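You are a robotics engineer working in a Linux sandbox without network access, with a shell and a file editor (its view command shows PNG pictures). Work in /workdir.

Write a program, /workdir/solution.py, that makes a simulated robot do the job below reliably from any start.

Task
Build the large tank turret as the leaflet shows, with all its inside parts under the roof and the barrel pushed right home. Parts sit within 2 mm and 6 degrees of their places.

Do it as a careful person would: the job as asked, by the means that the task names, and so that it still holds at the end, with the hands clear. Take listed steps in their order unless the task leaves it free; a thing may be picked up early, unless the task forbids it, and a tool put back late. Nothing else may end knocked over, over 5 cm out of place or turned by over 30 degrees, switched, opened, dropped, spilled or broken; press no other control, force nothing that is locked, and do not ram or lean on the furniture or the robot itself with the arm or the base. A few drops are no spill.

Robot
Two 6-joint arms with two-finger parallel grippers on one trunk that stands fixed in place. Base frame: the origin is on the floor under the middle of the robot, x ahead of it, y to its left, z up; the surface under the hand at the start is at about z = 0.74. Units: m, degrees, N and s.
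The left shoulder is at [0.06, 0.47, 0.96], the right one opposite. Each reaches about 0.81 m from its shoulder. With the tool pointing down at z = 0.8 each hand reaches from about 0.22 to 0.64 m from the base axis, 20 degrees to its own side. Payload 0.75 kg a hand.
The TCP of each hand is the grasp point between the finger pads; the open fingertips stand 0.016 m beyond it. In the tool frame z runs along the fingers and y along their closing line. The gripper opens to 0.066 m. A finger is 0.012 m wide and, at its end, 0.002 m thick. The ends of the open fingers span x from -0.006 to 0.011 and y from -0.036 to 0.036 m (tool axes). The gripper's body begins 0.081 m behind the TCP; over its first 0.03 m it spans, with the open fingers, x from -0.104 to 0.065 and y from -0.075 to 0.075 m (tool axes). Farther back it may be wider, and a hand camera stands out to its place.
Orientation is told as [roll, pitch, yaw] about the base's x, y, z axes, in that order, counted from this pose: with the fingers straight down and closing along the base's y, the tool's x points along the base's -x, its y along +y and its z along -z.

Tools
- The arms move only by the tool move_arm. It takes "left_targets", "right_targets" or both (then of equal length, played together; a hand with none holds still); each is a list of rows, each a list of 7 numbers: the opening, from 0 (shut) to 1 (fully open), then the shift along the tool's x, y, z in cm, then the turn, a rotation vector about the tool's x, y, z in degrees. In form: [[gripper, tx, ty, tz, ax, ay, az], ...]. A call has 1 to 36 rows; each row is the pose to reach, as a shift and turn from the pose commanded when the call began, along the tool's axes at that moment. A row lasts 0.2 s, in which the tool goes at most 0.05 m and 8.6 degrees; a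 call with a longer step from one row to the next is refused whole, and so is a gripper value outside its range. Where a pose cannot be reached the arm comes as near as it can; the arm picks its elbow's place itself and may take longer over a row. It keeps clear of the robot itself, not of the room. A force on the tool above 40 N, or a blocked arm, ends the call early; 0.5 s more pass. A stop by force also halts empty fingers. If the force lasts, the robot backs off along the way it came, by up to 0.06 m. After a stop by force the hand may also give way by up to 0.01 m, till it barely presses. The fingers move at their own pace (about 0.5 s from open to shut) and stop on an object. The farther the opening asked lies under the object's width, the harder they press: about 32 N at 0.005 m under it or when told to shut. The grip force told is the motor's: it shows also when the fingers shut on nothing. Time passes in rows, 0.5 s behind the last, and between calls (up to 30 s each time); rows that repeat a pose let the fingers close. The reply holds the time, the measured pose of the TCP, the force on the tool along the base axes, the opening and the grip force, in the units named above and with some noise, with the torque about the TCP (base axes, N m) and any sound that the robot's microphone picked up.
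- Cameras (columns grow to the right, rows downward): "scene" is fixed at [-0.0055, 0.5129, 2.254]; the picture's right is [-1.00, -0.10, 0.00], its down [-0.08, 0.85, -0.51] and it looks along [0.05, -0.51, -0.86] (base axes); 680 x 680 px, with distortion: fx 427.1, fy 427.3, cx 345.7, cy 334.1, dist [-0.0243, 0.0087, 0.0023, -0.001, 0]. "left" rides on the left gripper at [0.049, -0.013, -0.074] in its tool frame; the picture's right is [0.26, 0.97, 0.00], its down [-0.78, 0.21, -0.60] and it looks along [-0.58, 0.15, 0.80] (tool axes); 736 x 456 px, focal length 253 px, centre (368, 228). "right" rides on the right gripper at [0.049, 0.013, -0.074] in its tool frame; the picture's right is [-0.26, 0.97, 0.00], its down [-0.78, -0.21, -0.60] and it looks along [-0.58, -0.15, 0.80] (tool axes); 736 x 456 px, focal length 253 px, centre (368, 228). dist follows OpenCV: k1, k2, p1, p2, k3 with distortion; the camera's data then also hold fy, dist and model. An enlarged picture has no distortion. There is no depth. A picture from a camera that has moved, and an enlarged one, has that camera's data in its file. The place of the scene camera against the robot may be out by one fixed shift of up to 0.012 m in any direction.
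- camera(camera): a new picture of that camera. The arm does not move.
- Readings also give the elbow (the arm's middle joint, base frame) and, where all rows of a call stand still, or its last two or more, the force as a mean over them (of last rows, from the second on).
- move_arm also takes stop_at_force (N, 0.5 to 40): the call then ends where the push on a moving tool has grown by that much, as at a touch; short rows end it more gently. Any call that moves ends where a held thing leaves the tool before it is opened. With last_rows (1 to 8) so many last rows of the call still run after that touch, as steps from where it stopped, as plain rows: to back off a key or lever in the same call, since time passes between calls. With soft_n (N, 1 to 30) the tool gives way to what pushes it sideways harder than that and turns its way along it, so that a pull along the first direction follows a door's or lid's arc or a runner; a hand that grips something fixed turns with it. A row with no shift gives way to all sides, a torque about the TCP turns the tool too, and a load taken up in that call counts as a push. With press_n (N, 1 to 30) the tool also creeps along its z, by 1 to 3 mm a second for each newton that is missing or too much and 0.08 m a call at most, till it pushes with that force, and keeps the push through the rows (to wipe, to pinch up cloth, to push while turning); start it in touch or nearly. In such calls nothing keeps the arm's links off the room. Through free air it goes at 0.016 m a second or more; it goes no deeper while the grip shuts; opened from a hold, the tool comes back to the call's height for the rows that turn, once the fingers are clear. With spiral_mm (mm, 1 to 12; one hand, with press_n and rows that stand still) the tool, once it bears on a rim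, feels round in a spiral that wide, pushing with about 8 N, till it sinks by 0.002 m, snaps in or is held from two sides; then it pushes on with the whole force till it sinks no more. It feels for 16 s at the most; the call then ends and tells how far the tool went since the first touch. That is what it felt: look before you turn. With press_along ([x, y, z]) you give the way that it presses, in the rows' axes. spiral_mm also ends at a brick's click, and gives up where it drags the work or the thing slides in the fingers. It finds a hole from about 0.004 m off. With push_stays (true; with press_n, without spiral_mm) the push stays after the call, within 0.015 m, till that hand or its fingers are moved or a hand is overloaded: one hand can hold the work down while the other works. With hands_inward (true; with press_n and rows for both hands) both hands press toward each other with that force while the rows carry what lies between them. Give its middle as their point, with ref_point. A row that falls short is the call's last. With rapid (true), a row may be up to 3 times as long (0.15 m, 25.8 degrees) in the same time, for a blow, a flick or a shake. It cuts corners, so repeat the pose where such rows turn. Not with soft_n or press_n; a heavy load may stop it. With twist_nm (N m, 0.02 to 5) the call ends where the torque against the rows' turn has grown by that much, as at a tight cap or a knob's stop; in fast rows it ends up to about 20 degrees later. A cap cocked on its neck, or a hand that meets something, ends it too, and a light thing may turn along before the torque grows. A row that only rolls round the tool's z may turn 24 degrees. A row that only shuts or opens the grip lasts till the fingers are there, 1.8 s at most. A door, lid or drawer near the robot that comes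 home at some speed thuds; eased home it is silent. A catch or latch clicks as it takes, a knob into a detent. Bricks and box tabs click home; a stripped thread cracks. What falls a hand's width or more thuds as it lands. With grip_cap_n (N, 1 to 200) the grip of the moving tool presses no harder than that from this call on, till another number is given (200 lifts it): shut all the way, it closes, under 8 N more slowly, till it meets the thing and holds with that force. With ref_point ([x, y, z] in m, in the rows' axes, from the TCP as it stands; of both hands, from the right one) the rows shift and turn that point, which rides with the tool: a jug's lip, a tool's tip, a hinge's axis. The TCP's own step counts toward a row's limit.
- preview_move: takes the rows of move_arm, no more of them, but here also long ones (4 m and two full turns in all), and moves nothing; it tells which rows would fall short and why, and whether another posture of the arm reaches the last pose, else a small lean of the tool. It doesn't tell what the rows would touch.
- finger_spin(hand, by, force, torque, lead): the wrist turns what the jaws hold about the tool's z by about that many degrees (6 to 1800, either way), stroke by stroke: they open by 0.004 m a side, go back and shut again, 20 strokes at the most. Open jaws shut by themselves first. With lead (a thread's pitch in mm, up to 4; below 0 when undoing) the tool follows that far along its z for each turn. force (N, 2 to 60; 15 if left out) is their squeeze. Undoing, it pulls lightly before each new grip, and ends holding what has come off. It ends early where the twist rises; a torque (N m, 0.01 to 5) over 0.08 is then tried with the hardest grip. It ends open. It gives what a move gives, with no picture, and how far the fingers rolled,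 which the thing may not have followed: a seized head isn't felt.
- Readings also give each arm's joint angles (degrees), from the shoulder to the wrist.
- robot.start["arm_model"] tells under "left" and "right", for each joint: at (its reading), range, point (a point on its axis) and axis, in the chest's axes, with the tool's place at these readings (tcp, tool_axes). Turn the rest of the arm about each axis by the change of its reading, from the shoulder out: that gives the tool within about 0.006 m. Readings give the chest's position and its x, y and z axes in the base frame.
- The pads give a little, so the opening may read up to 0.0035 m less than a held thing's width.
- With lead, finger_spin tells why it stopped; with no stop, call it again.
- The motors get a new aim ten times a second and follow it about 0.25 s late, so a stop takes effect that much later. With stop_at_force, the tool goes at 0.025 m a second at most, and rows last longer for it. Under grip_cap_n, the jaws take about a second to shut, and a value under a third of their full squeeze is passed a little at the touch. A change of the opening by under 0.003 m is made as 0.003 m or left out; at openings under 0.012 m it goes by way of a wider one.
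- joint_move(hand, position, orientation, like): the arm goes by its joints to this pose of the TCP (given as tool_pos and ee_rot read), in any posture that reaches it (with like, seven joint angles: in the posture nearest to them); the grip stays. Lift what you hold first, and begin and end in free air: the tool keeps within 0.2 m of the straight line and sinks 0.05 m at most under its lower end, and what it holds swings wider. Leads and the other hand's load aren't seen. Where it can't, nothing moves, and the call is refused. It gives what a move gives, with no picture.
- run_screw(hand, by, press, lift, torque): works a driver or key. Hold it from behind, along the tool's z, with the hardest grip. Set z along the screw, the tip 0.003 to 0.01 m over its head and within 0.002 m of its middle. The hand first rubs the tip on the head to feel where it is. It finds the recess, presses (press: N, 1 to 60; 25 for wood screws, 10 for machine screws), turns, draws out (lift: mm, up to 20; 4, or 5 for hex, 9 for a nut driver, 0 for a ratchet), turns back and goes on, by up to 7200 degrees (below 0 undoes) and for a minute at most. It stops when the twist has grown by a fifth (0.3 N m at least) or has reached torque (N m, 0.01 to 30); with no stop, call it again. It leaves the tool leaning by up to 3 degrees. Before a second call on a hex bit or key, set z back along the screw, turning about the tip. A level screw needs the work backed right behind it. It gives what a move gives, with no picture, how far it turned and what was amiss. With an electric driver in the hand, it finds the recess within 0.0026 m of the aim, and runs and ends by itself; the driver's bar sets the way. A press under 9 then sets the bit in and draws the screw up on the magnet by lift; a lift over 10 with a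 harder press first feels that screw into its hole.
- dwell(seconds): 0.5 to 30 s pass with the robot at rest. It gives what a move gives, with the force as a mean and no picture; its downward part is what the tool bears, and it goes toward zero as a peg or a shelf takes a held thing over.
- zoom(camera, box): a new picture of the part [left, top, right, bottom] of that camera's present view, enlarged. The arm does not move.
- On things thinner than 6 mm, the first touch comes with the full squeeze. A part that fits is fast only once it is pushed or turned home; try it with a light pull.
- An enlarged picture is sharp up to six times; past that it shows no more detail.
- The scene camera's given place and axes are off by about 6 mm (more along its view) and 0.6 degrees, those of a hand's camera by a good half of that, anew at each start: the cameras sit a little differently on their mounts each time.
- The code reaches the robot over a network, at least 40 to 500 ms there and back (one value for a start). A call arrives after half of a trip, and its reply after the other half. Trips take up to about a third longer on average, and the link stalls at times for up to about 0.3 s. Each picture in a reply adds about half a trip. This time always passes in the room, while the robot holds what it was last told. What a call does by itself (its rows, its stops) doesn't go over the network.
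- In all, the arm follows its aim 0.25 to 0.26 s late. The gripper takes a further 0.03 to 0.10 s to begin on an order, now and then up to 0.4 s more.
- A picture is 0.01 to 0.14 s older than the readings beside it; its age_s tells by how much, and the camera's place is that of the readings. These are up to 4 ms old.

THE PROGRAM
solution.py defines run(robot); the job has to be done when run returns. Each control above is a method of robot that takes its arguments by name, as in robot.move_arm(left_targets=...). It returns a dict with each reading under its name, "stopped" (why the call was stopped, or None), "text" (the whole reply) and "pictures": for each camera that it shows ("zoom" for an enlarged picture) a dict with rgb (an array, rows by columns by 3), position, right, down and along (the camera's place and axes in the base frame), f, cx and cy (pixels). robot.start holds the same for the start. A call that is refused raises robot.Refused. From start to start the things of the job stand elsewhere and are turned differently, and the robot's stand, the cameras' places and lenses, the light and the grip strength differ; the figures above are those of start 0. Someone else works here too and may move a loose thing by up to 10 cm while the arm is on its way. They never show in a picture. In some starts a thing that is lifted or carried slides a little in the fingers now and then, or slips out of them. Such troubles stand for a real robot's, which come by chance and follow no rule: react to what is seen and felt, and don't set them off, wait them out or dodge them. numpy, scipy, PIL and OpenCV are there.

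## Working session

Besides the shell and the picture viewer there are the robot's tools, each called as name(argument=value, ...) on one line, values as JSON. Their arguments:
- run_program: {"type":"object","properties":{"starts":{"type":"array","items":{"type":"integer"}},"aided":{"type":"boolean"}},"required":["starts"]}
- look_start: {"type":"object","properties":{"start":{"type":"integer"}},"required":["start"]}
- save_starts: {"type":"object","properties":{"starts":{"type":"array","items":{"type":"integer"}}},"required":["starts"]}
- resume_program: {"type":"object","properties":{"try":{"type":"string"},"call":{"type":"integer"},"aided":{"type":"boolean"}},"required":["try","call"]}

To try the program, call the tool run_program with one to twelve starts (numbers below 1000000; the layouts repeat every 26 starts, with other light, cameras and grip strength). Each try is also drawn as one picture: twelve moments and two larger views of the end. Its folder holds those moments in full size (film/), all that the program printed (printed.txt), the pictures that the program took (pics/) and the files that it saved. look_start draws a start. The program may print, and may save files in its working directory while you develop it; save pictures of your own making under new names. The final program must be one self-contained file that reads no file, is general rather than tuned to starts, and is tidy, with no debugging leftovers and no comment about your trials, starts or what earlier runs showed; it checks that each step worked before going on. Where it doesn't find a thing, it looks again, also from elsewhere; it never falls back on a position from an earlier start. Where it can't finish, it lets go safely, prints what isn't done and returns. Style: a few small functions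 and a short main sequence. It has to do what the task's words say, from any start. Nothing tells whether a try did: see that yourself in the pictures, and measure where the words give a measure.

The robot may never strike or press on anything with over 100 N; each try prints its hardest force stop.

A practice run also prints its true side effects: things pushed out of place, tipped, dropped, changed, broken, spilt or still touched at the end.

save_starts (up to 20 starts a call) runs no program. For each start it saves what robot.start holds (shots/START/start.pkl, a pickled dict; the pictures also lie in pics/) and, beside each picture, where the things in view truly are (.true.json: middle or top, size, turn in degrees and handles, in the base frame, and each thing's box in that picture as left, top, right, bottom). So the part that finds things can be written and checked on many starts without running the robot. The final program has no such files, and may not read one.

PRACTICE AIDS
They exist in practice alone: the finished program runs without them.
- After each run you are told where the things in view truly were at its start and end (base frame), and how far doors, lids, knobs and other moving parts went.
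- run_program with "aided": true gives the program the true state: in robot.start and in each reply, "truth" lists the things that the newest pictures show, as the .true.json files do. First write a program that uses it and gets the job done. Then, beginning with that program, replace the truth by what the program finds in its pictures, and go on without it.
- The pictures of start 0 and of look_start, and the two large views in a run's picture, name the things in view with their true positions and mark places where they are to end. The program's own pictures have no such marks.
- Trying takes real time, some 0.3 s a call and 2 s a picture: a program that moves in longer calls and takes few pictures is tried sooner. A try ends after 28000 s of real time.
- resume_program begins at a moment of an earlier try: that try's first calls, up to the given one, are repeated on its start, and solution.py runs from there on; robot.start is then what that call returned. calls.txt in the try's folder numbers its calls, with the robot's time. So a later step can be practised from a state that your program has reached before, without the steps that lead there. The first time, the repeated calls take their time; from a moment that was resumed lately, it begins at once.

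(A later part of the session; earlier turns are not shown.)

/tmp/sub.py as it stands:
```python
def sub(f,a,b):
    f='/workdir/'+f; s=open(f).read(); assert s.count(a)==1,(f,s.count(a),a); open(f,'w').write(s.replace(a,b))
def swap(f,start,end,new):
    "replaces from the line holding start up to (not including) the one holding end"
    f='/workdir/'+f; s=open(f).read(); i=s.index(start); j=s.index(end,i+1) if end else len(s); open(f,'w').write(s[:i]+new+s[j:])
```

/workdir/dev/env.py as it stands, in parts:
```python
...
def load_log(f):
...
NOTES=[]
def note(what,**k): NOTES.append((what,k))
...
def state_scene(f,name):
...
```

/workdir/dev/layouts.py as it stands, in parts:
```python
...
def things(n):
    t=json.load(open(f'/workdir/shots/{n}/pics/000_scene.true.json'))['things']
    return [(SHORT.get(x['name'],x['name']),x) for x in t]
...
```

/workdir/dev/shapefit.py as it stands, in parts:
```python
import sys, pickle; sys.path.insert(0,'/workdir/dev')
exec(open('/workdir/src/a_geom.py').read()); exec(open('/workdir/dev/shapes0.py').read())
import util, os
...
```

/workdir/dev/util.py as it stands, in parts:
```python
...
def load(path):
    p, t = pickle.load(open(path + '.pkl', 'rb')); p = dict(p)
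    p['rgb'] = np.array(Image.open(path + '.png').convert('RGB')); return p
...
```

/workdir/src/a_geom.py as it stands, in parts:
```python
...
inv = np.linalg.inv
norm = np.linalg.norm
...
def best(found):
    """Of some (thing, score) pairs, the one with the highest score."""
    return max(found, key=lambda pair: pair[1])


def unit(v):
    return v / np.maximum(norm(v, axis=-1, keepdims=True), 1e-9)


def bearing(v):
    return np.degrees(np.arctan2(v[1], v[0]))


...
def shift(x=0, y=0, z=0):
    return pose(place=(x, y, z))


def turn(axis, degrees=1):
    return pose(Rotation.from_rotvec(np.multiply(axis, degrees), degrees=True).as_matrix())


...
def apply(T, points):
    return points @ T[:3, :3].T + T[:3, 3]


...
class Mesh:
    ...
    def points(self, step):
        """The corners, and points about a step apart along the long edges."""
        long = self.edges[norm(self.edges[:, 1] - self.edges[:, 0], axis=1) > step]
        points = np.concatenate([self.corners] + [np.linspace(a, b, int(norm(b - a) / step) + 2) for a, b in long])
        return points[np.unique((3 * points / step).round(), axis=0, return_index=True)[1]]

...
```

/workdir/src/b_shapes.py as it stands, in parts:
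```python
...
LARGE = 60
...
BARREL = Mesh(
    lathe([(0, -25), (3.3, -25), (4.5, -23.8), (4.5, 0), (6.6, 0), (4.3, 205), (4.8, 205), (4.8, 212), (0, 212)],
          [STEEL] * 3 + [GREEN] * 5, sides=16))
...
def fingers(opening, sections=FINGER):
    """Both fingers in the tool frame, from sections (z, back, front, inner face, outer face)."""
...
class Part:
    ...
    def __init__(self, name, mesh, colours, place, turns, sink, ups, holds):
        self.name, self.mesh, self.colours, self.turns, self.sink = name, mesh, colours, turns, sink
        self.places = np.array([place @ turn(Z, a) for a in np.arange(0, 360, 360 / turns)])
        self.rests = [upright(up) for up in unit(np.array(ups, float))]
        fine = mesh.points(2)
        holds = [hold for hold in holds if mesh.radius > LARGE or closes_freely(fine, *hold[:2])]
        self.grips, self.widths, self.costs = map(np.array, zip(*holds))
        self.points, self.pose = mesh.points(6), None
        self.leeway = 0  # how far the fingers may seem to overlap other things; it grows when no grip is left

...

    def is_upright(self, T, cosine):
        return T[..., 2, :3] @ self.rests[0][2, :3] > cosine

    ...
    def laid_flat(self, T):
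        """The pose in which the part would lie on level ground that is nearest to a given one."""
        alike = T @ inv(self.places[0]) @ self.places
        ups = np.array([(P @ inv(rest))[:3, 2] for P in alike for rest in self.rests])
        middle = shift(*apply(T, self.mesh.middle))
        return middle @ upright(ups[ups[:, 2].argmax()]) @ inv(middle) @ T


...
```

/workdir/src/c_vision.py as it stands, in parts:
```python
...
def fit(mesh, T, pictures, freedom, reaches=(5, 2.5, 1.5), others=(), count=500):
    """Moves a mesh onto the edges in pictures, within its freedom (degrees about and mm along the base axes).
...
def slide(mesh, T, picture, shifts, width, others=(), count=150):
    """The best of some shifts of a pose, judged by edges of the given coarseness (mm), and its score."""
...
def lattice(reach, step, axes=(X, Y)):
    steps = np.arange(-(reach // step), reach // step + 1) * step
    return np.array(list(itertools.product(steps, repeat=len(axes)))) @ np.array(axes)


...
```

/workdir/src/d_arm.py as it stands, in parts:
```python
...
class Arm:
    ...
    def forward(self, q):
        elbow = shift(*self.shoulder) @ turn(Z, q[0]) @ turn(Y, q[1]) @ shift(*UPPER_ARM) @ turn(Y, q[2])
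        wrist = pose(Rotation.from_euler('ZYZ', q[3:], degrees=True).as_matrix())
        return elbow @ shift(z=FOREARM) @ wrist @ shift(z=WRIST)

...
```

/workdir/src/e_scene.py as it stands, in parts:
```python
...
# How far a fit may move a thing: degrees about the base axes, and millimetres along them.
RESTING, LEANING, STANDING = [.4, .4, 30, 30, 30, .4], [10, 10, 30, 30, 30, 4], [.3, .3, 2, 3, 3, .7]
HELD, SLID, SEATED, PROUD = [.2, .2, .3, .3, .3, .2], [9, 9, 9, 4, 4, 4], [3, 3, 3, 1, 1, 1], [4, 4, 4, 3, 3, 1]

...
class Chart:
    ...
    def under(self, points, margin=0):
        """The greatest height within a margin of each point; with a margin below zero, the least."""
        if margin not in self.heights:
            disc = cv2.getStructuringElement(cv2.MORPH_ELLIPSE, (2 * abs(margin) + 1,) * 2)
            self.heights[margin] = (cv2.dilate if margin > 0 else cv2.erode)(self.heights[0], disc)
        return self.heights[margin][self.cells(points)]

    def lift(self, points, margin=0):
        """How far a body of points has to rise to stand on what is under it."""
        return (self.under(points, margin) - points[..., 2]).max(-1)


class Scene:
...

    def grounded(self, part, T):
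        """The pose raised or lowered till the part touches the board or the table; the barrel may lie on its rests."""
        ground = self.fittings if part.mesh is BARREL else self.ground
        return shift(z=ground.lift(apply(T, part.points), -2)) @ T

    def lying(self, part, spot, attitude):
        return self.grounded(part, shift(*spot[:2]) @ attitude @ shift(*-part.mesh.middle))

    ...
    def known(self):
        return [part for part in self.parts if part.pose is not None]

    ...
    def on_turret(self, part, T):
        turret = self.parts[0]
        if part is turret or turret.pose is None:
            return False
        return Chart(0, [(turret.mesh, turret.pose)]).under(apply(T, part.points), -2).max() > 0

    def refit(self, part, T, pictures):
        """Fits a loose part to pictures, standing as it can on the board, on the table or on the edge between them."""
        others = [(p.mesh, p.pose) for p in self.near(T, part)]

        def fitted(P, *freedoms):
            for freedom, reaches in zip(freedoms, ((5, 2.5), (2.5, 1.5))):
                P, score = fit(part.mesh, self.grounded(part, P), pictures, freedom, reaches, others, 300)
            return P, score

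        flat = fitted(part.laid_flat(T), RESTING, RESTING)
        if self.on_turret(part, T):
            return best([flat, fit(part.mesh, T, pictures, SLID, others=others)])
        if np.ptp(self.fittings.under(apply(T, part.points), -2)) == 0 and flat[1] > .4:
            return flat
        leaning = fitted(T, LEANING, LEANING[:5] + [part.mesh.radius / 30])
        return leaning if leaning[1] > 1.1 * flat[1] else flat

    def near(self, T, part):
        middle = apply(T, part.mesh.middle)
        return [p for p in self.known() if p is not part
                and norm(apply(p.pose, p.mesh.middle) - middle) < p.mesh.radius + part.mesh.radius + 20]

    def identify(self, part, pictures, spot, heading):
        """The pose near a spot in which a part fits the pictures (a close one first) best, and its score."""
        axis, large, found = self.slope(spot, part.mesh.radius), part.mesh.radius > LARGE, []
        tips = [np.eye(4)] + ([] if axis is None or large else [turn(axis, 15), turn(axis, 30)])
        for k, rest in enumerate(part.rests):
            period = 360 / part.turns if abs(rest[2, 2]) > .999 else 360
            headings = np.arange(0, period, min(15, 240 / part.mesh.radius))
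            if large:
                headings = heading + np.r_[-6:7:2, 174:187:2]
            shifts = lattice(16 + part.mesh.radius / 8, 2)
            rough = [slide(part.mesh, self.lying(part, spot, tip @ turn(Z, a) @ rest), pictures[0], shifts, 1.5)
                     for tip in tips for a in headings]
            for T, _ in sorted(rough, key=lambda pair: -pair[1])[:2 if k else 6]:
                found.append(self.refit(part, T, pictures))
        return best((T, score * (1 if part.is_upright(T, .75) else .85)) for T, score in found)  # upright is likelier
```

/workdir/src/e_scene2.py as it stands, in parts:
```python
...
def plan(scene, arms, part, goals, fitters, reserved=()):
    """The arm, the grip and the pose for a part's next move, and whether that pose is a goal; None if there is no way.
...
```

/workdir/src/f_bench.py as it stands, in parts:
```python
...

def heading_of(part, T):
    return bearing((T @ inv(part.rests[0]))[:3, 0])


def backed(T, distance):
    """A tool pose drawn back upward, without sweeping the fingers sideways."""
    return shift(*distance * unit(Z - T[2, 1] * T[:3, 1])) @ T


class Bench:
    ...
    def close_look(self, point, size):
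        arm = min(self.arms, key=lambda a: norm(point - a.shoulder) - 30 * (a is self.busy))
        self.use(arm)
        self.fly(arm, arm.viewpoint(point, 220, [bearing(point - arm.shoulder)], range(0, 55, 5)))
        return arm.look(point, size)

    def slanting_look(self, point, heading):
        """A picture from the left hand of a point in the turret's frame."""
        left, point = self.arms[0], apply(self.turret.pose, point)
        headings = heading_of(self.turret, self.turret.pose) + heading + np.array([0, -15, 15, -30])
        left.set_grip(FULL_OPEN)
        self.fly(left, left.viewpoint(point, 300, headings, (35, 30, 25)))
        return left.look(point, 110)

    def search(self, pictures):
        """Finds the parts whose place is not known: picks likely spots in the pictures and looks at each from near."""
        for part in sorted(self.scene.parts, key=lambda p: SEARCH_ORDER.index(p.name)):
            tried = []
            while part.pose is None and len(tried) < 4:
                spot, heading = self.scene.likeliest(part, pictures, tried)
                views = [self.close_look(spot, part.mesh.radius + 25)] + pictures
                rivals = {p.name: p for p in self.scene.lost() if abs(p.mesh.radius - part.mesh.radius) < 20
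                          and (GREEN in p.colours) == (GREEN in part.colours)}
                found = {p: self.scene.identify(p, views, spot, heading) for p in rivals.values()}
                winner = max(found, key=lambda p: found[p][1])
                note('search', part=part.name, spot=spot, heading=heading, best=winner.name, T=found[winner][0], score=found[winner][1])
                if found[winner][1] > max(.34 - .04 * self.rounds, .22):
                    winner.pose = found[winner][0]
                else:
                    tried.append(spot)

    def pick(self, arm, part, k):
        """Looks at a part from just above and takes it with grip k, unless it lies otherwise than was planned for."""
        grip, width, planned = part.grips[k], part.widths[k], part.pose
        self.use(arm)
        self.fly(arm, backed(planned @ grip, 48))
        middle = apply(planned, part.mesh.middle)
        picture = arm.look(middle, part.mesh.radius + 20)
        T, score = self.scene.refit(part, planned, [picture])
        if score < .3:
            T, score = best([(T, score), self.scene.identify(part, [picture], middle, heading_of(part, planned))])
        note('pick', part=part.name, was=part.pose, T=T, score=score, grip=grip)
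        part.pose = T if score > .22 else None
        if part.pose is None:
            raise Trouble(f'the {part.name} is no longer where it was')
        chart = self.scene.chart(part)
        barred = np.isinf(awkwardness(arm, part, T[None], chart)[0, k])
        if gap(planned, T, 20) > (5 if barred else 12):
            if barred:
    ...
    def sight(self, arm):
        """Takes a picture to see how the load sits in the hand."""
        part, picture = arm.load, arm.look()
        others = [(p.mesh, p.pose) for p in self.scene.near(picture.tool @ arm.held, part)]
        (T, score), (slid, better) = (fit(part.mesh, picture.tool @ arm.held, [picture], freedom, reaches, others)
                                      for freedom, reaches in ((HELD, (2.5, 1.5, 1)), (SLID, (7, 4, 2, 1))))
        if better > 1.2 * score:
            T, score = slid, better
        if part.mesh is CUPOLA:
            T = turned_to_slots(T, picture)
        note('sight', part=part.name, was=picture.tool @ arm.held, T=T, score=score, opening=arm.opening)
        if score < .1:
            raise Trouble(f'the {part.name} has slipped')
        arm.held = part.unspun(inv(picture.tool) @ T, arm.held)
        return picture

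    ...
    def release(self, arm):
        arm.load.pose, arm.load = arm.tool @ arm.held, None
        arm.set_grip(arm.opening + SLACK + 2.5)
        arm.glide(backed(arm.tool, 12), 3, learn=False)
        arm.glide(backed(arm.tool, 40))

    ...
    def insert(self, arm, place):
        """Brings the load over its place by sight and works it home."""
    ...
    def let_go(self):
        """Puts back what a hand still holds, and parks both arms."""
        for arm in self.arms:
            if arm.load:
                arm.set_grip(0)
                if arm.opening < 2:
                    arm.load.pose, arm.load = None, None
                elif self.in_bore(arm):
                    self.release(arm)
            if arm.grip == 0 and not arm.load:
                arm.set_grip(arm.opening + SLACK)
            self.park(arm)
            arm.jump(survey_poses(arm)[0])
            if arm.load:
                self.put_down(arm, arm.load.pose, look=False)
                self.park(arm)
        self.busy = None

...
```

View /workdir/pics/sheet.png

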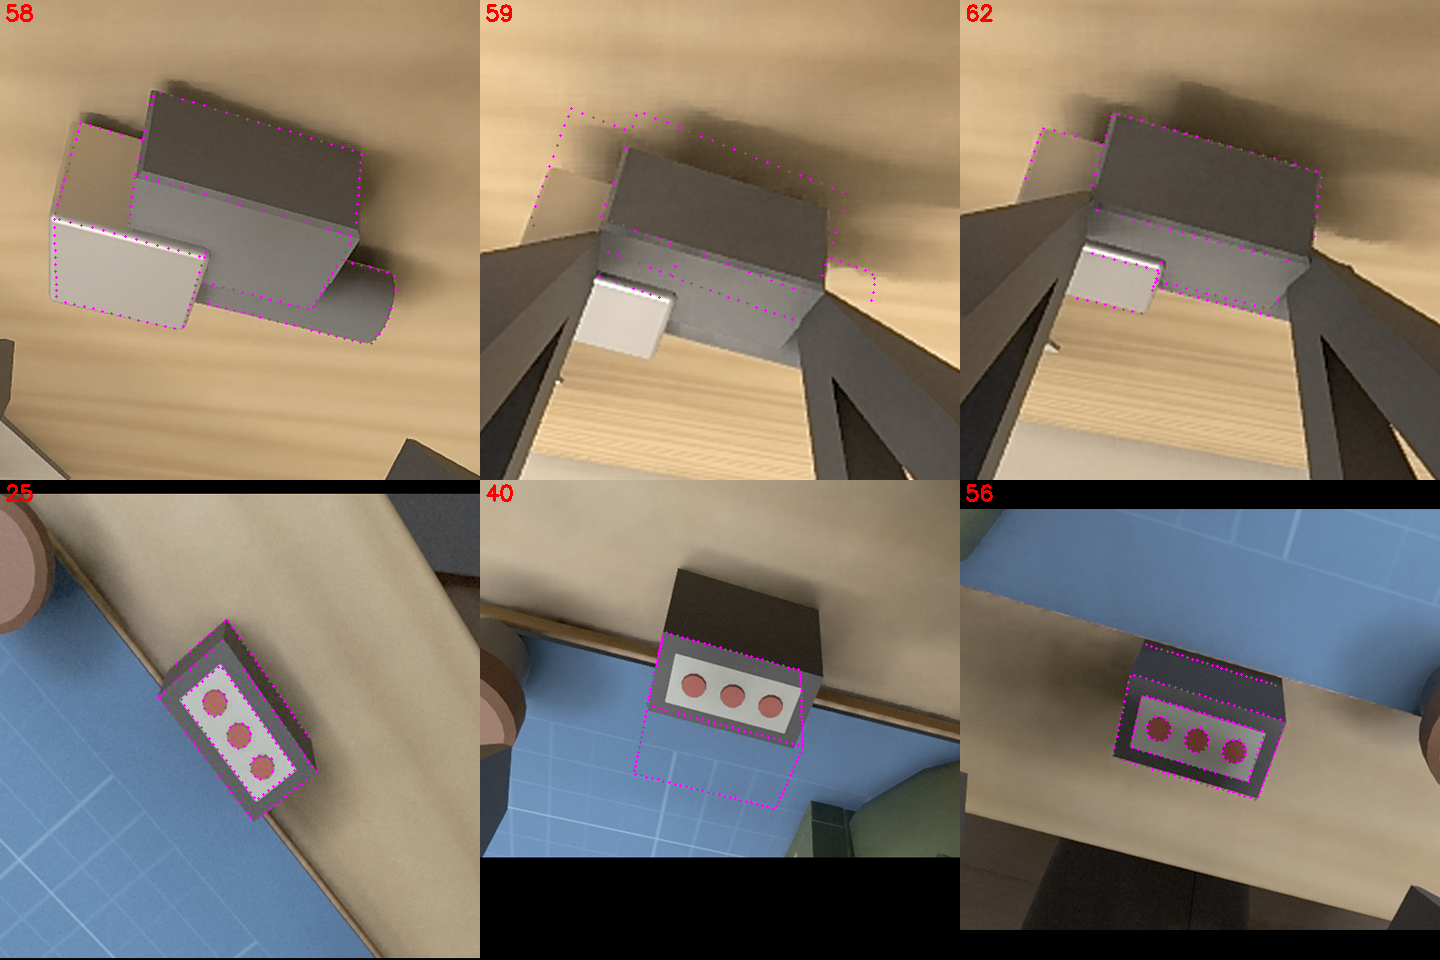

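```bash
cd /workdir; cp -r src /tmp/src_039; python3 - <<'EOF'
import sys; sys.path.insert(0,'/tmp')
from sub import sub, swap
e='src/e_scene.py'
sub(e,'''    def grounded(self, part, T):
        """The pose raised or lowered till the part touches the board or the table; the barrel may lie on its rests."""
        ground = self.fittings if part.mesh is BARREL else self.ground
        return shift(z=ground.lift(apply(T, part.points), -2)) @ T
''','''    def grounded(self, part, T, overlap=2):
        """The pose raised or lowered onto the table, or onto the board where it overlaps that by so much.

        The barrel may also lie on its rests."""
        ground, margin = (self.fittings, -2) if part.mesh is BARREL else (self.ground, -overlap)
        return shift(z=ground.lift(apply(T, part.points), margin)) @ T
''')
swap(e,"    def refit(self","    def near(",'''    def refit(self, part, T, pictures):
        """Fits a loose part to pictures: lying flat, leaning on the board's edge, or resting on other things."""
        others = self.near(T, part)

        def fitted(P, overlap, *freedoms):
            for freedom, reaches in zip(freedoms, ((5, 2.5), (2.5, 1.5))):
                P, score = fit(part.mesh, self.grounded(part, P, overlap), pictures, freedom, reaches, others, 300)
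            return P, score

        flat = fitted(part.laid_flat(T), 7, RESTING, RESTING)
        if part.fell_from is not None or self.on_turret(part, T):
            return best([flat, fit(part.mesh, T, pictures, SLID, others=others)])
        if np.ptp(self.fittings.under(apply(T, part.points), -2)) == 0 and flat[1] > .4:
            return flat
        leaning = fitted(T, 2, LEANING, LEANING[:5] + [part.mesh.radius / 30])
        return leaning if leaning[1] > 1.1 * flat[1] else flat

''')
swap(e,"    def near(","    def identify(",'''    def near(self, T, part):
        """The meshes and poses of the things next to a part."""
        middle = apply(T, part.mesh.middle)
        return [(p.mesh, p.pose) for p in self.known() if p is not part
                and norm(apply(p.pose, p.mesh.middle) - middle) < p.mesh.radius + part.mesh.radius + 20]

''')
sub(e,"""            for T, _ in sorted(rough, key=lambda pair: -pair[1])[:2 if k else 6]:
                found.append(self.refit(part, T, pictures))
""","""            found += [self.refit(part, T, pictures) for T in leading(rough, 2 if k else 6)]
""")
open('/workdir/'+e,'a').write('''
    def fallen(self, part, pictures, spot):
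        """The same for a large part that has fallen near a spot, and may lie askew on other things."""
        tips = [np.eye(4)] + [turn(apply(turn(Z, a), X), tilt) for a in range(0, 360, 45) for tilt in (10, 20, 30)]
        attitudes = [turn(Z, part.heading(part.fell_from) + a) @ part.rests[0] for a in range(-32, 33, 8)]
        shifts = np.concatenate([lattice(60, 5) + z * Z for z in (0, 18, 36, 54)])
        rough = [slide(part.mesh, self.lying(part, spot, tip @ attitude), pictures[0], shifts, 3)
                 for tip in tips for attitude in attitudes]
        T, _ = best(fit(part.mesh, T, pictures, ASKEW, (9, 6, 4, 2.5), self.near(T, part), 300) for T in leading(rough, 12))
        return self.refit(part, T, pictures)
''')
sub(e,"RESTING, LEANING, STANDING = [.4, .4, 30, 30, 30, .4], [10, 10, 30, 30, 30, 4], [.3, .3, 2, 3, 3, .7]\nHELD, SLID, SEATED, PROUD = [.2, .2, .3, .3, .3, .2], [9, 9, 9, 4, 4, 4], [3, 3, 3, 1, 1, 1], [4, 4, 4, 3, 3, 1]",
"RESTING, LEANING, ASKEW = [.4, .4, 30, 30, 30, .4], [10, 10, 30, 30, 30, 4], [30] * 6\nHELD, SLID = [.2, .2, .3, .3, .3, .2], [9, 9, 9, 4, 4, 4]\nSTANDING, SEATED, PROUD = [.3, .3, 2, 3, 3, .7], [3, 3, 3, 1, 1, 1], [4, 4, 4, 3, 3, 1]")
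sub('src/a_geom.py','''def unit(v):''','''def leading(found, count):
    """Of some (thing, score) pairs, the things with the highest scores."""
    return [thing for thing, _ in sorted(found, key=lambda pair: -pair[1])[:count]]


def unit(v):''')
b='src/b_shapes.py'
sub(b,"""        self.points, self.pose = mesh.points(6), None
""","""        self.points, self.pose, self.fell_from = mesh.points(6), None, None
""")
sub(b,"""    def is_upright(""","""    def heading(self, T):
        return bearing((T @ inv(self.rests[0]))[:3, 0])

    def is_upright(""")
f='src/f_bench.py'
swap(f,"def heading_of(","def backed(","")
sub(f,"heading_of(self.turret, self.turret.pose)","self.turret.heading(self.turret.pose)")
sub(f,"heading_of(part, planned)","part.heading(planned)")
sub(f,"others = [(p.mesh, p.pose) for p in self.scene.near(picture.tool @ arm.held, part)]","others = self.scene.near(picture.tool @ arm.held, part)")
sub(f,"""            tried = []
            while part.pose is None""","""            tried = []
            if part.pose is None and part.fell_from is not None and part.mesh.radius > LARGE:
                self.search_under(part, pictures)
            while part.pose is None""")
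sub(f,"""    def search(self, pictures):""",'''    def search_under(self, part, pictures):
        """Looks for a part under the place where it left the fingers."""
        spot = np.r_[apply(part.fell_from, part.mesh.middle)[:2], self.scene.table + 40]
        T, score = self.scene.fallen(part, [self.close_look(spot, part.mesh.radius + 60)] + pictures, spot)
        note('search', part=part.name, spot=spot, heading=0, best=part.name, T=T, score=score)
        if score > .28:
            part.pose = T

    def search(self, pictures):''')
sub(f,"""                    arm.load.pose, arm.load = None, None
""","""                    arm.load.pose, arm.load.fell_from, arm.load = None, arm.tool @ arm.held, None
""")
sub(f,"""        arm.load.pose, arm.load = arm.tool @ arm.held, None
""","""        arm.load.pose, arm.load.fell_from, arm.load = arm.tool @ arm.held, None, None
""")
EOF
cat > /tmp/t2.py <<'EOF'
import sys; sys.path.insert(0,'/workdir/dev')
from env import *
f='../runs/039_start77'
arms,pics,notes,B=load_log(f); _,S,res=state_scene(f,'roof'); p=[q for q in S.parts if q.name=='roof'][0]
held=[inv(pics[74].tool)@k['T'] for w,k,i in notes if w=='sight' and i==74][0]
tool=[arms[0].forward(k['joints']) for w,k,i in notes if w=='sent' and i==74][1]
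p.pose=None; p.fell_from=tool@held; spot=np.r_[apply(p.fell_from,p.mesh.middle)[:2],S.table+40]; print(spot,p.heading(p.fell_from))
for c in (89,90,92,107):
    t0=time.time(); T,s=S.fallen(p,[pics[c]]+pics[75:89],spot); print(apply(T,p.mesh.middle).round(1),np.degrees(np.arccos(T[2,2])).round(),p.heading(T).round(),round(s,2),round(time.time()-t0))
p.pose=T; print(S.on_turret(p,T)); m=plan(S,arms,p,None,arms,res); print(NOTES[-1],m[0].side,m[1],m[2][:3,3],m[3])
f='../runs/039_start82'
arms,pics,notes,B=load_log(f); _,S,res=state_scene(f,'radio'); p=[q for q in S.parts if q.name=='radio'][0]
T,s=S.refit(p,p.pose,[pics[40]]); print(apply(T,p.mesh.middle),s)
EOF
cd dev; python3 /tmp/t2.py
```

```text
[428.95 292.59 779.45] -105.69169868487896
[451.2 313.9 788.5] 23.0 -100.0 0.47 9
[451.3 313.7 788.5] 24.0 -100.0 0.47 10
[450.6 314.3 788.4] 24.0 -100.0 0.4 9
[451.1 313.8 788.5] 24.0 -100.0 0.48 10
True
('plan', {'part': 'roof', 'total': np.float64(1.4284455170550967)}) left 0 [491.71 383.13 753.45] True
[281.     8.76 753.14] 0.6487669102585354
```

```bash
cd /workdir && wc -l src/*.py && grep -n '.\{121,\}' src/*.py | grep -v "note(" ; cat dev/final.sh; cat dev/mk.sh
```

```text
  154 src/a_geom.py
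  212 src/b_shapes.py
  277 src/c_vision.py
  206 src/d_arm.py
  160 src/e_scene.py
  109 src/e_scene2.py
  428 src/f_bench.py
   14 src/g_main.py
 1560 total
src/e_scene.py:159:        T, _ = best(fit(part.mesh, T, pictures, ASKEW, (9, 6, 4, 2.5), self.near(T, part), 300) for T in leading(rough, 12))
src/f_bench.py:15:TWISTS = {SEAT: 4, CUPOLA: 4, SMALL_HATCH: 4, WIDE_HATCH: .7}  # to ease a part in; the wide hatch drags the cupola round
#!/bin/bash
# builds the tidy solution.py
cd /workdir; cat src/*.py | grep -v "^ *note(" > solution.py; python3 -c "import solution" && wc -l solution.py; rm -rf __pycache__; grep -n "note(" solution.py
#!/bin/bash
# usage: mk.sh file... : concatenates into solution.py
cd /workdir; cat "$@" > solution.py; python3 -c "import ast;ast.parse(open('solution.py').read())" && wc -l solution.py
```

```bash
cd /workdir && cat src/a_geom.py src/b_shapes.py
```

```text
"""Builds the large tank turret of the leaflet with two arms and their hand cameras.

Lengths are in millimetres, angles in degrees, and poses are 4 x 4 matrices in the base frame.
"""
import contextlib
import copy
import itertools

import cv2
import numpy as np
from scipy.ndimage import maximum_filter1d
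from scipy.optimize import least_squares
from scipy.spatial.transform import Rotation

# ---------------------------------------------------------------- poses and meshes

X, Y, Z = np.eye(3)
inv = np.linalg.inv
norm = np.linalg.norm


class Trouble(Exception):
    """A step did not work out."""


def best(found):
    """Of some (thing, score) pairs, the one with the highest score."""
    return max(found, key=lambda pair: pair[1])


def leading(found, count):
    """Of some (thing, score) pairs, the things with the highest scores."""
    return [thing for thing, _ in sorted(found, key=lambda pair: -pair[1])[:count]]


def unit(v):
    return v / np.maximum(norm(v, axis=-1, keepdims=True), 1e-9)


def bearing(v):
    return np.degrees(np.arctan2(v[1], v[0]))


def pose(axes=np.eye(3), place=(0, 0, 0)):
    T = np.eye(4)
    T[:3, :3], T[:3, 3] = axes, place
    return T


def shift(x=0, y=0, z=0):
    return pose(place=(x, y, z))


def turn(axis, degrees=1):
    return pose(Rotation.from_rotvec(np.multiply(axis, degrees), degrees=True).as_matrix())


def motion(x):
    """The pose with rotation vector x[:3] and shift x[3:]."""
    return shift(*x[3:]) @ turn(x[:3])


def upright(up):
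    """The least turn that makes a direction point up."""
    return pose(Rotation.align_vectors([Z], [up])[0].as_matrix())


def rotation_vector(T):
    return Rotation.from_matrix(T[:3, :3]).as_rotvec(degrees=True)


def apply(T, points):
    return points @ T[:3, :3].T + T[:3, 3]


def apply_each(poses, points):
    return points @ np.swapaxes(poses[:, :3, :3], 1, 2) + poses[:, None, :3, 3]


def lathe(profile, paint, at=np.eye(4), sides=24):
    """A turned body; its (radius, height) profile runs outward, upward and inward."""
    a = np.radians(np.arange(sides) * 360 / sides)
    return apply(at, np.array([np.c_[r * np.cos(a), r * np.sin(a), np.full(sides, z)] for r, z in profile])), paint


def prism(outline, profile, paint):
    """A body over a convex outline; its profile holds (outset, height), with outset None for the middle."""
    outline = np.array(outline, float)
    after = unit(np.roll(outline, -1, 0) - outline) @ [[0, -1], [1, 0]]
    before = np.roll(after, 1, 0)
    mitre = (after + before) / (1 + (after * before).sum(1))[:, None]
    rings = [0 * outline + outline.mean(0) if d is None else outline + d * mitre for d, _ in profile]
    return np.array([np.c_[ring, np.full(len(ring), z)] for ring, (_, z) in zip(rings, profile)]), paint


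def oblong(x0, x1, y0, y1):
    return [(x0, y0), (x1, y0), (x1, y1), (x0, y1)]


def box(x0, x1, y0, y1, z0, z1, paint, at=np.eye(4)):
    rings, _ = prism(oblong(x0, x1, y0, y1), [(None, z0), (0, z0), (0, z1), (None, z1)], paint)
    return apply(at, rings), paint


class Mesh:
    """Painted four-cornered faces and the edges between them, made of bodies given as stacks of rings."""

    def __init__(self, *bodies):
        self.bodies, faces, paints, edges, sides = bodies, [], [], [], []
        for rings, paint in bodies:
            ahead = np.roll(rings, -1, 1)
            bands, n = len(rings) - 1, rings.shape[1]
            index = len(paints) + np.arange(bands * n).reshape(bands, n)
            faces.append(np.stack([rings[:-1], ahead[:-1], ahead[1:], rings[1:]], 2).reshape(-1, 4, 3))
            paints += list(np.repeat(np.broadcast_to(paint, bands), n))
            for end, axis in ((ahead[:-1], 0), (rings[1:], 1)):
                edges.append(np.stack([rings[:-1], end], 2).reshape(-1, 2, 3))
                sides.append(np.c_[index.ravel(), np.roll(index, 1, axis).ravel()])
        self.faces, self.paints = np.concatenate(faces), np.array(paints)
        self.edges, self.sides = np.concatenate(edges), np.concatenate(sides)
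        self.normals = unit(np.cross(self.faces[:, 2] - self.faces[:, 0], self.faces[:, 3] - self.faces[:, 1]))
        a, b = self.sides.T
        self.marked = ((self.normals[a] * self.normals[b]).sum(1) < .8) | (self.paints[a] != self.paints[b])
        self.corners = np.unique(self.faces.reshape(-1, 3).round(2), axis=0)
        self.middle = (self.corners.min(0) + self.corners.max(0)) / 2
        self.radius = norm(self.corners - self.middle, axis=1).max()

    def points(self, step):
        """The corners, and points about a step apart along the long edges."""
        long = self.edges[norm(self.edges[:, 1] - self.edges[:, 0], axis=1) > step]
        points = np.concatenate([self.corners] + [np.linspace(a, b, int(norm(b - a) / step) + 2) for a, b in long])
        return points[np.unique((3 * points / step).round(), axis=0, return_index=True)[1]]

    def joined(self, other, T):
        return Mesh(*self.bodies, *[(apply(T, rings), paint) for rings, paint in other.bodies])


def first_hit(faces, rays):
    """Depth and index of the face that each ray from the origin meets first; index -1 for none."""
    normals = np.cross(faces[:, 2] - faces[:, 0], faces[:, 3] - faces[:, 1])
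    offsets = (normals * faces[:, 0]).sum(1)
    front = np.flatnonzero(offsets < 0)
    walls = np.cross(faces[front], np.roll(faces[front], -1, 1)).astype('f4')
    rays = rays.astype('f4')
    inside = np.ones((len(rays), len(front)), bool)
    for k in range(4):
        inside &= rays @ walls[:, k].T <= 1e-4
    ray, face = np.nonzero(inside)
    face = front[face]
    reach = offsets[face] / np.minimum((rays[ray] * normals[face]).sum(1), -1e-9)
    order = np.argsort(-reach)
    depth, index = np.full(len(rays), np.inf), np.full(len(rays), -1)
    depth[ray[order]], index[ray[order]] = reach[order], face[order]
    return depth, index


# ---------------------------------------------------------------- the kit, the board and the hand

GREEN, BROWN, BRASS, RED, BLACK, GREY, WHITE, STEEL, WOOD, BLUE, ANY = range(11)
ALONG_X, ALONG_Y, DOWN = turn(Y, 90), turn(X, -90), turn(Y, 180)
TABLE, BOARD_TOP, BOARD_HALF, GRID = 740, 748, np.array([150, 400]), 50
RIM = [(87.5, 25.1), (78.5, 38.5), (61.5, 50.2), (34.8, 59.4), (-1.1, 61.5), (-31.8, 55.4), (-59.2, 47.2),
       (-78.6, 36.5), (-87.5, 19.1)]
RIM += [(x, -y) for x, y in RIM[::-1]]
LARGE = 60
RACK_AT, RADIO_AT, BREECH_AT, PEGS_AT = (-54.3, 0), (28, 36.4), (41.4, 0), [(-14, 30), (-14, -30)]
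CUPOLA_AT, HATCH_AT = (-2.2, 27.1), (5.8, -27.9)
BORE = shift(126.5, 0, 26.5) @ ALONG_X


def rod(radius, z0, z1, paint, at=np.eye(4), sides=12):
    return lathe([(0, z0), (radius, z0), (radius, z1), (0, z1)], paint, at, sides)


def frame(x, y, a, b):
    profile = [(.3, 4), (2.1, 4), (2.1, 10.5), (1.8, 10.5), (.3, 8.5), (.3, 4)]
    return prism(oblong(x - a, x + a, y - b, y + b), profile, GREY)


def ring(at, inner, outer):
    return lathe([(inner, 3), (outer, 3), (outer, 6.3), (inner + 1, 6.3), (inner, 5), (inner, 3)], GREEN, shift(*at))


SHELL = Mesh(
    prism(RIM, [(None, 0), (2.4, 0), (5.6, 10), (4.7, 20), (2.4, 35), (0, 50), (-3.3, 50), (1.4, 20), (-3.7, 4),
                (None, 4)], [GREEN] * 6 + [WHITE] * 3),
    frame(*RACK_AT, 13, 28), frame(*RADIO_AT, 15, 8), frame(*BREECH_AT, 20, 10),
    *[lathe([(0, 4), (3, 4), (3, 14.7), (1.8, 16), (0, 16)], GREY, shift(*at), 12) for at in PEGS_AT],
    box(88, 94.5, -24, 24, 0, 46.5, GREEN), box(94.5, 103, -24, 24, 0, 7.5, GREEN),
    *[box(94.5, 100.5, y, y + 3.7, 7.5, 39, GREEN) for y in (-24, 20.3)],
    *[box(100.5, 103, y, y + 11, 7.5, 39, GREEN) for y in (-24, 13)])
ROOF = Mesh(
    prism(RIM, [(None, -6), (-5.2, -6), (-3.2, 0), (0, 0), (0, 3), (None, 3)], [GREY] * 2 + [GREEN] * 3),
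    ring(CUPOLA_AT, 18.3, 23), ring(HATCH_AT, 13.3, 17.3),
    *[lathe([(0, 3), (11, 3), (11, 13.5), (10, 15.3), (6, 17.1), (0, 17.7)], GREEN, shift(x), 16)
      for x in (-46.2, -69.3)],
    *[rod(4.5, 3, 6.4, GREEN, shift(53.2, y)) for y in (-24, 24)])
RADIO = Mesh(
    box(-15, 15, -8, 8, 0, 27, GREY), box(-12, 12, -5, 5, 27, 27.1, WHITE),
    *[rod(2.4, 27.1, 27.4, RED, shift(x), 8) for x in (-7.5, 0, 7.5)])
RACK = Mesh(
    box(-13, 13, -28, 28, 0, 10, WHITE), *[box(-12.9, 12.9, y - 1.5, y + 1.5, 10, 30, WHITE) for y in (-18, 18)],
    *[rod(4, -28, 28, [ANY, BRASS, ANY], shift(x, 0, z) @ ALONG_Y) for x in (-8.6, 0, 8.6) for z in (15, 24)])
SEAT = Mesh(
    lathe([(0, 10), (3, 10), (3, 1.5), (4.5, 0), (8, 0), (8, 14), (9.2, 14), (11, 15.8), (11, 24.2), (9.2, 26),
           (0, 26)], [GREY] * 5 + [BROWN] * 5))
BREECH = Mesh(
    box(-20, 20, -10, 10, 0, 21.7, GREY), box(-33.6, -5, -12, 12, 12.6, 37, STEEL),
    box(-26.5, -12, -7, 7, 37, 37.1, GREY), rod(8, -5, 38, GREY, shift(z=28) @ ALONG_X, 24))
CUPOLA = Mesh(
    lathe([(15, -6), (16.8, -6), (18, -4.7), (18, 0), (23, 0), (23, 16), (16.3, 16), (15, 14.7), (15, -6)],
          [GREY] * 3 + [GREEN] * 4 + [ANY], sides=30),
    *[box(22, 23.4, -4, 4, 9, 11, BLACK, turn(Z, a)) for a in range(0, 360, 60)])
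WIDE_HATCH = Mesh(
    lathe([(0, -6), (13.5, -6), (14.7, -4.7), (14.7, 0), (21, 0), (21, 2), (6.5, 3.6), (6.5, 13.5), (5, 15), (0, 15)],
          [GREY] * 3 + [GREEN] * 6))
SMALL_HATCH = Mesh(
    lathe([(0, -6), (11.8, -6), (13, -4.7), (13, 0), (17.1, 0), (17.1, 1.8), (16.8, 2.6), (16, 3), (0, 3)],
          [GREY] * 3 + [GREEN] * 5),
    box(-9, 9, -2.4, 2.4, 3, 12.6, GREY))
MANTLET = Mesh(
    box(0, 5, -20, 20, 0, 38, GREEN),
    lathe([(0, 5), (11, 5), (11, 31.5), (6.3, 31.5), (4.65, 30), (4.65, 7), (0, 7)], GREEN, shift(z=19) @ ALONG_X))
BARREL = Mesh(
    lathe([(0, -25), (3.3, -25), (4.5, -23.8), (4.5, 0), (6.6, 0), (4.3, 205), (4.8, 205), (4.8, 212), (0, 212)],
          [STEEL] * 3 + [GREEN] * 5, sides=16))
BARREL_ROOT = Mesh(lathe([(0, -25), (4.5, -25), (4.5, 0), (6.6, 0), (6, 50)], [STEEL] * 2 + [GREEN] * 2, sides=16))
SITE = Mesh(  # the room that the turret needs while it is built
    *[prism(RIM, [(None, 0), (d, 0), (d, 50), (None, 50)], GREEN) for d in (14, 0, -15)],
    box(80, 138, -32, 32, 0, 50, GREEN))
FINGERTIP, FULL_OPEN = 16.5, 66
FINGER = [(-55, -32, 29, 6.5, 25), (-42, -25, 25, 6, 25), (-26, -16.7, 16.8, 4, 19.3), (FINGERTIP, -1.4, 8.4, 0, 1.9)]


def fingers(opening, sections=FINGER):
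    """Both fingers in the tool frame, from sections (z, back, front, inner face, outer face)."""
    bodies = []
    for side in (1, -1):
        rings = [np.c_[oblong(x0, x1, *sorted(side * (opening / 2 + np.array([y0, y1])))), [z] * 4]
                 for z, x0, x1, y0, y1 in sections]
        bodies.append((np.array([0 * rings[0] + rings[0].mean(0), *rings, 0 * rings[0] + rings[-1].mean(0)]), BLACK))
    return Mesh(*bodies)


FINGER_POINTS = fingers(.2).points(5)
BODY_POINTS = Mesh(box(-108, 69, -79, 79, -110, -77, BLACK), box(-36, 78, -40, 40, -77, -57, BLACK),
                   box(-36, 33, -79, 79, -77, -55, BLACK)).points(16)


def hand_points(openings):
    """Points of the hand in the tool frame, for each of some openings."""
    spread = np.r_[np.sign(FINGER_POINTS * Y), 0 * BODY_POINTS] / 2
    return np.r_[FINGER_POINTS, BODY_POINTS] + np.multiply.outer(np.minimum(openings, FULL_OPEN), spread)


# Fixed on the board, in its frame, as (x0, x1, y0, y1, height).
FITTINGS = [(-24, -11, 29, 69, 9), (121, 134, 29, 69, 9), (35, 75, 144, 158, 9), (35, 75, -62, -48, 9),  # the cradle
            (-66, -14, -131, -114, 14), (-49, -30, -151, -137, 14),  # the mantlet's stand
            *[(x0, x1, y, y + 16, z) for y in (-103, -239)  # the barrel's notched rests
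              for x0, x1, z in ((-125, -120, 18), (-120, -104, 10.5), (-104, -99, 18))],
            (-149, -131, 214, 378, 0)]  # the label
BOARD = Mesh(box(-150, 150, -400, 400, -8, 0, BLUE), *[box(*sides, -1, z, WOOD) for *sides, z in FITTINGS])
LEAFLET = Mesh(*[box(165 + z / 2.75, 400, -240, 195, 0, z + 30, WHITE) for z in range(40, 265, 30)])  # room left for it
TRUNK = Mesh(box(0, 175, -700, 700, 0, 850, BLACK))  # room left for the plate that the arms stand on, in the base frame
LEANS, ROUND = (0, 8, -8, 16, -16, 25, -25, 34, -34, 43, -43, 52, -52), range(0, 360, 20)
FLIPS = LEANS + tuple(sign * a for a in (65, 90, 102, 115, 135, 180) for sign in (1, -1))


def grips(width, at, past, headings=(0, 180), leans=LEANS, cost=0):
    """Tool poses that hold a part round the origin of `at`, with the fingertips that far past it."""
    return [(at @ turn(Z, heading) @ turn(Y, -lean) @ DOWN @ shift(-3.5, 0, past - FINGERTIP), width, cost)
            for heading in headings for lean in leans]


def wall_grips(a, b):
    """Grips on the shell's wall between two of its corners; they cost more where the shell would swing in them."""
    at = shift(*(a + b) / 2) @ turn(Z, bearing(a - b))
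    return grips(6, at @ turn(X, 9), 10, cost=abs(at[:3, 0] @ at[:3, 3]) / 12)


def closes_freely(points, grip, width):
    """Whether the fingers come down to that width without meeting any of a part's points."""
    x, y, z = apply(inv(grip), points).T
    back, front, inner = (np.interp(z, np.array(FINGER)[:, 0], edge) for edge in np.array(FINGER)[:, 1:4].T)
    between_pads = (z < FINGERTIP + .3) & (x > back - 1.2) & (x < front + 1.2)
    return not (between_pads & (np.abs(y) > width / 2 + inner + 1.2)).any()


class Part:
    """A thing of the kit: its place in the turret, how it may lie and be held, and where it is now.

    `turns` counts the ways round that it fits, `sink` is how deep it goes in, and `ups` are the directions that
    may point up when it lies at rest."""

    def __init__(self, name, mesh, colours, place, turns, sink, ups, holds):
        self.name, self.mesh, self.colours, self.turns, self.sink = name, mesh, colours, turns, sink
        self.places = np.array([place @ turn(Z, a) for a in np.arange(0, 360, 360 / turns)])
        self.rests = [upright(up) for up in unit(np.array(ups, float))]
        fine = mesh.points(2)
        holds = [hold for hold in holds if mesh.radius > LARGE or closes_freely(fine, *hold[:2])]
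        self.grips, self.widths, self.costs = map(np.array, zip(*holds))
        self.points, self.pose, self.fell_from = mesh.points(6), None, None
        self.leeway = 0  # how far the fingers may seem to overlap other things; it grows when no grip is left

    def shun(self, k):
        """Makes a grip that has failed, and those like it, dearer."""
        self.costs = self.costs + 3 / (1 + np.array([gap(grip, self.grips[k], 30) for grip in self.grips]) / 10)

    def heading(self, T):
        return bearing((T @ inv(self.rests[0]))[:3, 0])

    def is_upright(self, T, cosine):
        return T[..., 2, :3] @ self.rests[0][2, :3] > cosine

    def unspun(self, T, was):
        """A fitted pose, for a round part without the spin about its axis, which no picture shows."""
        return T @ turn(Z, -rotation_vector(inv(was) @ T)[2]) if self.turns > 6 else T

    def laid_flat(self, T):
        """The pose in which the part would lie on level ground that is nearest to a given one."""
        alike = T @ inv(self.places[0]) @ self.places
        ups = np.array([(P @ inv(rest))[:3, 2] for P in alike for rest in self.rests])
        middle = shift(*apply(T, self.mesh.middle))
        return middle @ upright(ups[ups[:, 2].argmax()]) @ inv(middle) @ T


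def kit():
    """The parts in the leaflet's order."""
    return [
        Part('shell', SHELL, [GREEN, WHITE], np.eye(4), 1, 0, [Z],
             [g for a, b in zip(RIM[2:15], RIM[3:16]) for g in wall_grips(np.r_[a, 40], np.r_[b, 40])]),
        Part('rack', RACK, [BRASS, WHITE], shift(*RACK_AT, 4), 2, 6.5, [Z, X, Y, -Z],
             grips(25.5, shift(z=25), 4.5, (90, 270)) + grips(56, shift(z=20), 5, leans=FLIPS, cost=2)),
        Part('radio', RADIO, [GREY, RED, WHITE], shift(*RADIO_AT, 4), 2, 6.5, [Z, Y, X, -Z],
             grips(16, shift(z=21), 3.5, leans=FLIPS) + grips(30, shift(z=21), 3.5, (90, 270), FLIPS)),
        *[Part('seat', SEAT, [BROWN, GREY], shift(*at, 4), 18, 12, [Z, (1, 0, .19), (1, 0, -1.1), -Z],
               grips(22, shift(z=20), 5, ROUND, FLIPS)
               + grips(26, shift(z=13) @ turn(X, 90), 4, [0], range(0, 360, 20), cost=6)) for at in PEGS_AT],
        Part('breech', BREECH, [BLACK, GREY, WHITE], shift(*BREECH_AT, 4), 1, 6.5, [Z, Y, -Y, -Z],
             grips(24, shift(-12, 0, 29), 7)
             + [g for a in (90, -90) for g in grips(37, shift(-12, 0, 18.5) @ turn(X, a), 5)]
             + grips(40, shift(z=5), 3, (90, 270), [sign * a for a in range(95, 150, 10) for sign in (1, -1)], cost=3)
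             + [g for a in range(-130, 131, 20)
                for g in grips(16, shift(28, 0, 28) @ turn(X, a), 4, leans=LEANS[:9], cost=2)]),
        Part('mantlet', MANTLET, [GREEN], shift(95, 0, 7.5), 1, 32, [(-.285, 0, 1), X, Z, (-.33, 1, 0), (-.33, -1, 0)],
             grips(22, shift(21, 0, 19), 6, leans=FLIPS)
             + [g for a in (-90, -45, -20, 20, 45, 90)
                for g in grips(22, shift(21, 0, 19) @ turn(X, a), 6, leans=LEANS[:7], cost=2)]
             + grips(40, shift(2.5, 0, 30), 5, leans=FLIPS, cost=3)
             + [g for y in (-14, 14) for g in grips(5, shift(2.5, y, 33), 4, (90, 270), cost=3)]),
        Part('roof', ROOF, [GREEN], shift(z=50), 1, 6, [Z],
             grips(24.5, shift(2.2, -2.7, 3) @ turn(Z, 8.3), 6, leans=LEANS[:9])
             + grips(22, shift(-46.2, 0, 10), 5.5, (0, 30, 150, 180, 210, 330), cost=4)),
        Part('small hatch', SMALL_HATCH, [GREEN], shift(*HATCH_AT, 56.4), 2, 6, [Z, (1, 0, -1.3), (0, 1, -1.5)],
             grips(5, shift(z=9), 4) + grips(18, shift(z=9), 4, (90, 270), cost=.5)
             + grips(5, shift(z=10.5), 3.5, cost=1) + grips(34, shift(z=1), 3, range(0, 360, 30), FLIPS, cost=2)),
        Part('cupola', CUPOLA, [GREEN], shift(*CUPOLA_AT, 56.5), 6, 6, [Z, X, -Z],
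             [g for lean in FLIPS  # leaning ahead shows the slots
              for g in grips(46, shift(z=9), 6, range(0, 360, 15), [lean], cost=2 * (lean < 0))]),
        Part('wide hatch', WIDE_HATCH, [GREEN], shift(*CUPOLA_AT, 72.6), 18, 6, [Z, (1, 0, -1.3)],
             grips(13, shift(z=10), 4.5, ROUND) + grips(13, shift(z=11.5), 4, ROUND, cost=1)
             + grips(42, shift(z=1), 3, (0, 180), FLIPS[7:], cost=2)),
        Part('barrel', BARREL, [GREEN], BORE, 36, 25, [(-1, 0, -.01)],
             [g for z, heading, cost in ((45, 180, 0), (58, 180, 3), (90, 180, 20), (45, 0, 20))
              for a in range(-30, 31, 10)  # at heading 180 the hand's camera sees the spigot
              for g in grips(13.2 - z / 50, shift(z=z) @ turn(Z, a) @ turn(Y, -90), 4, [heading], LEANS[:11], cost)])]
```

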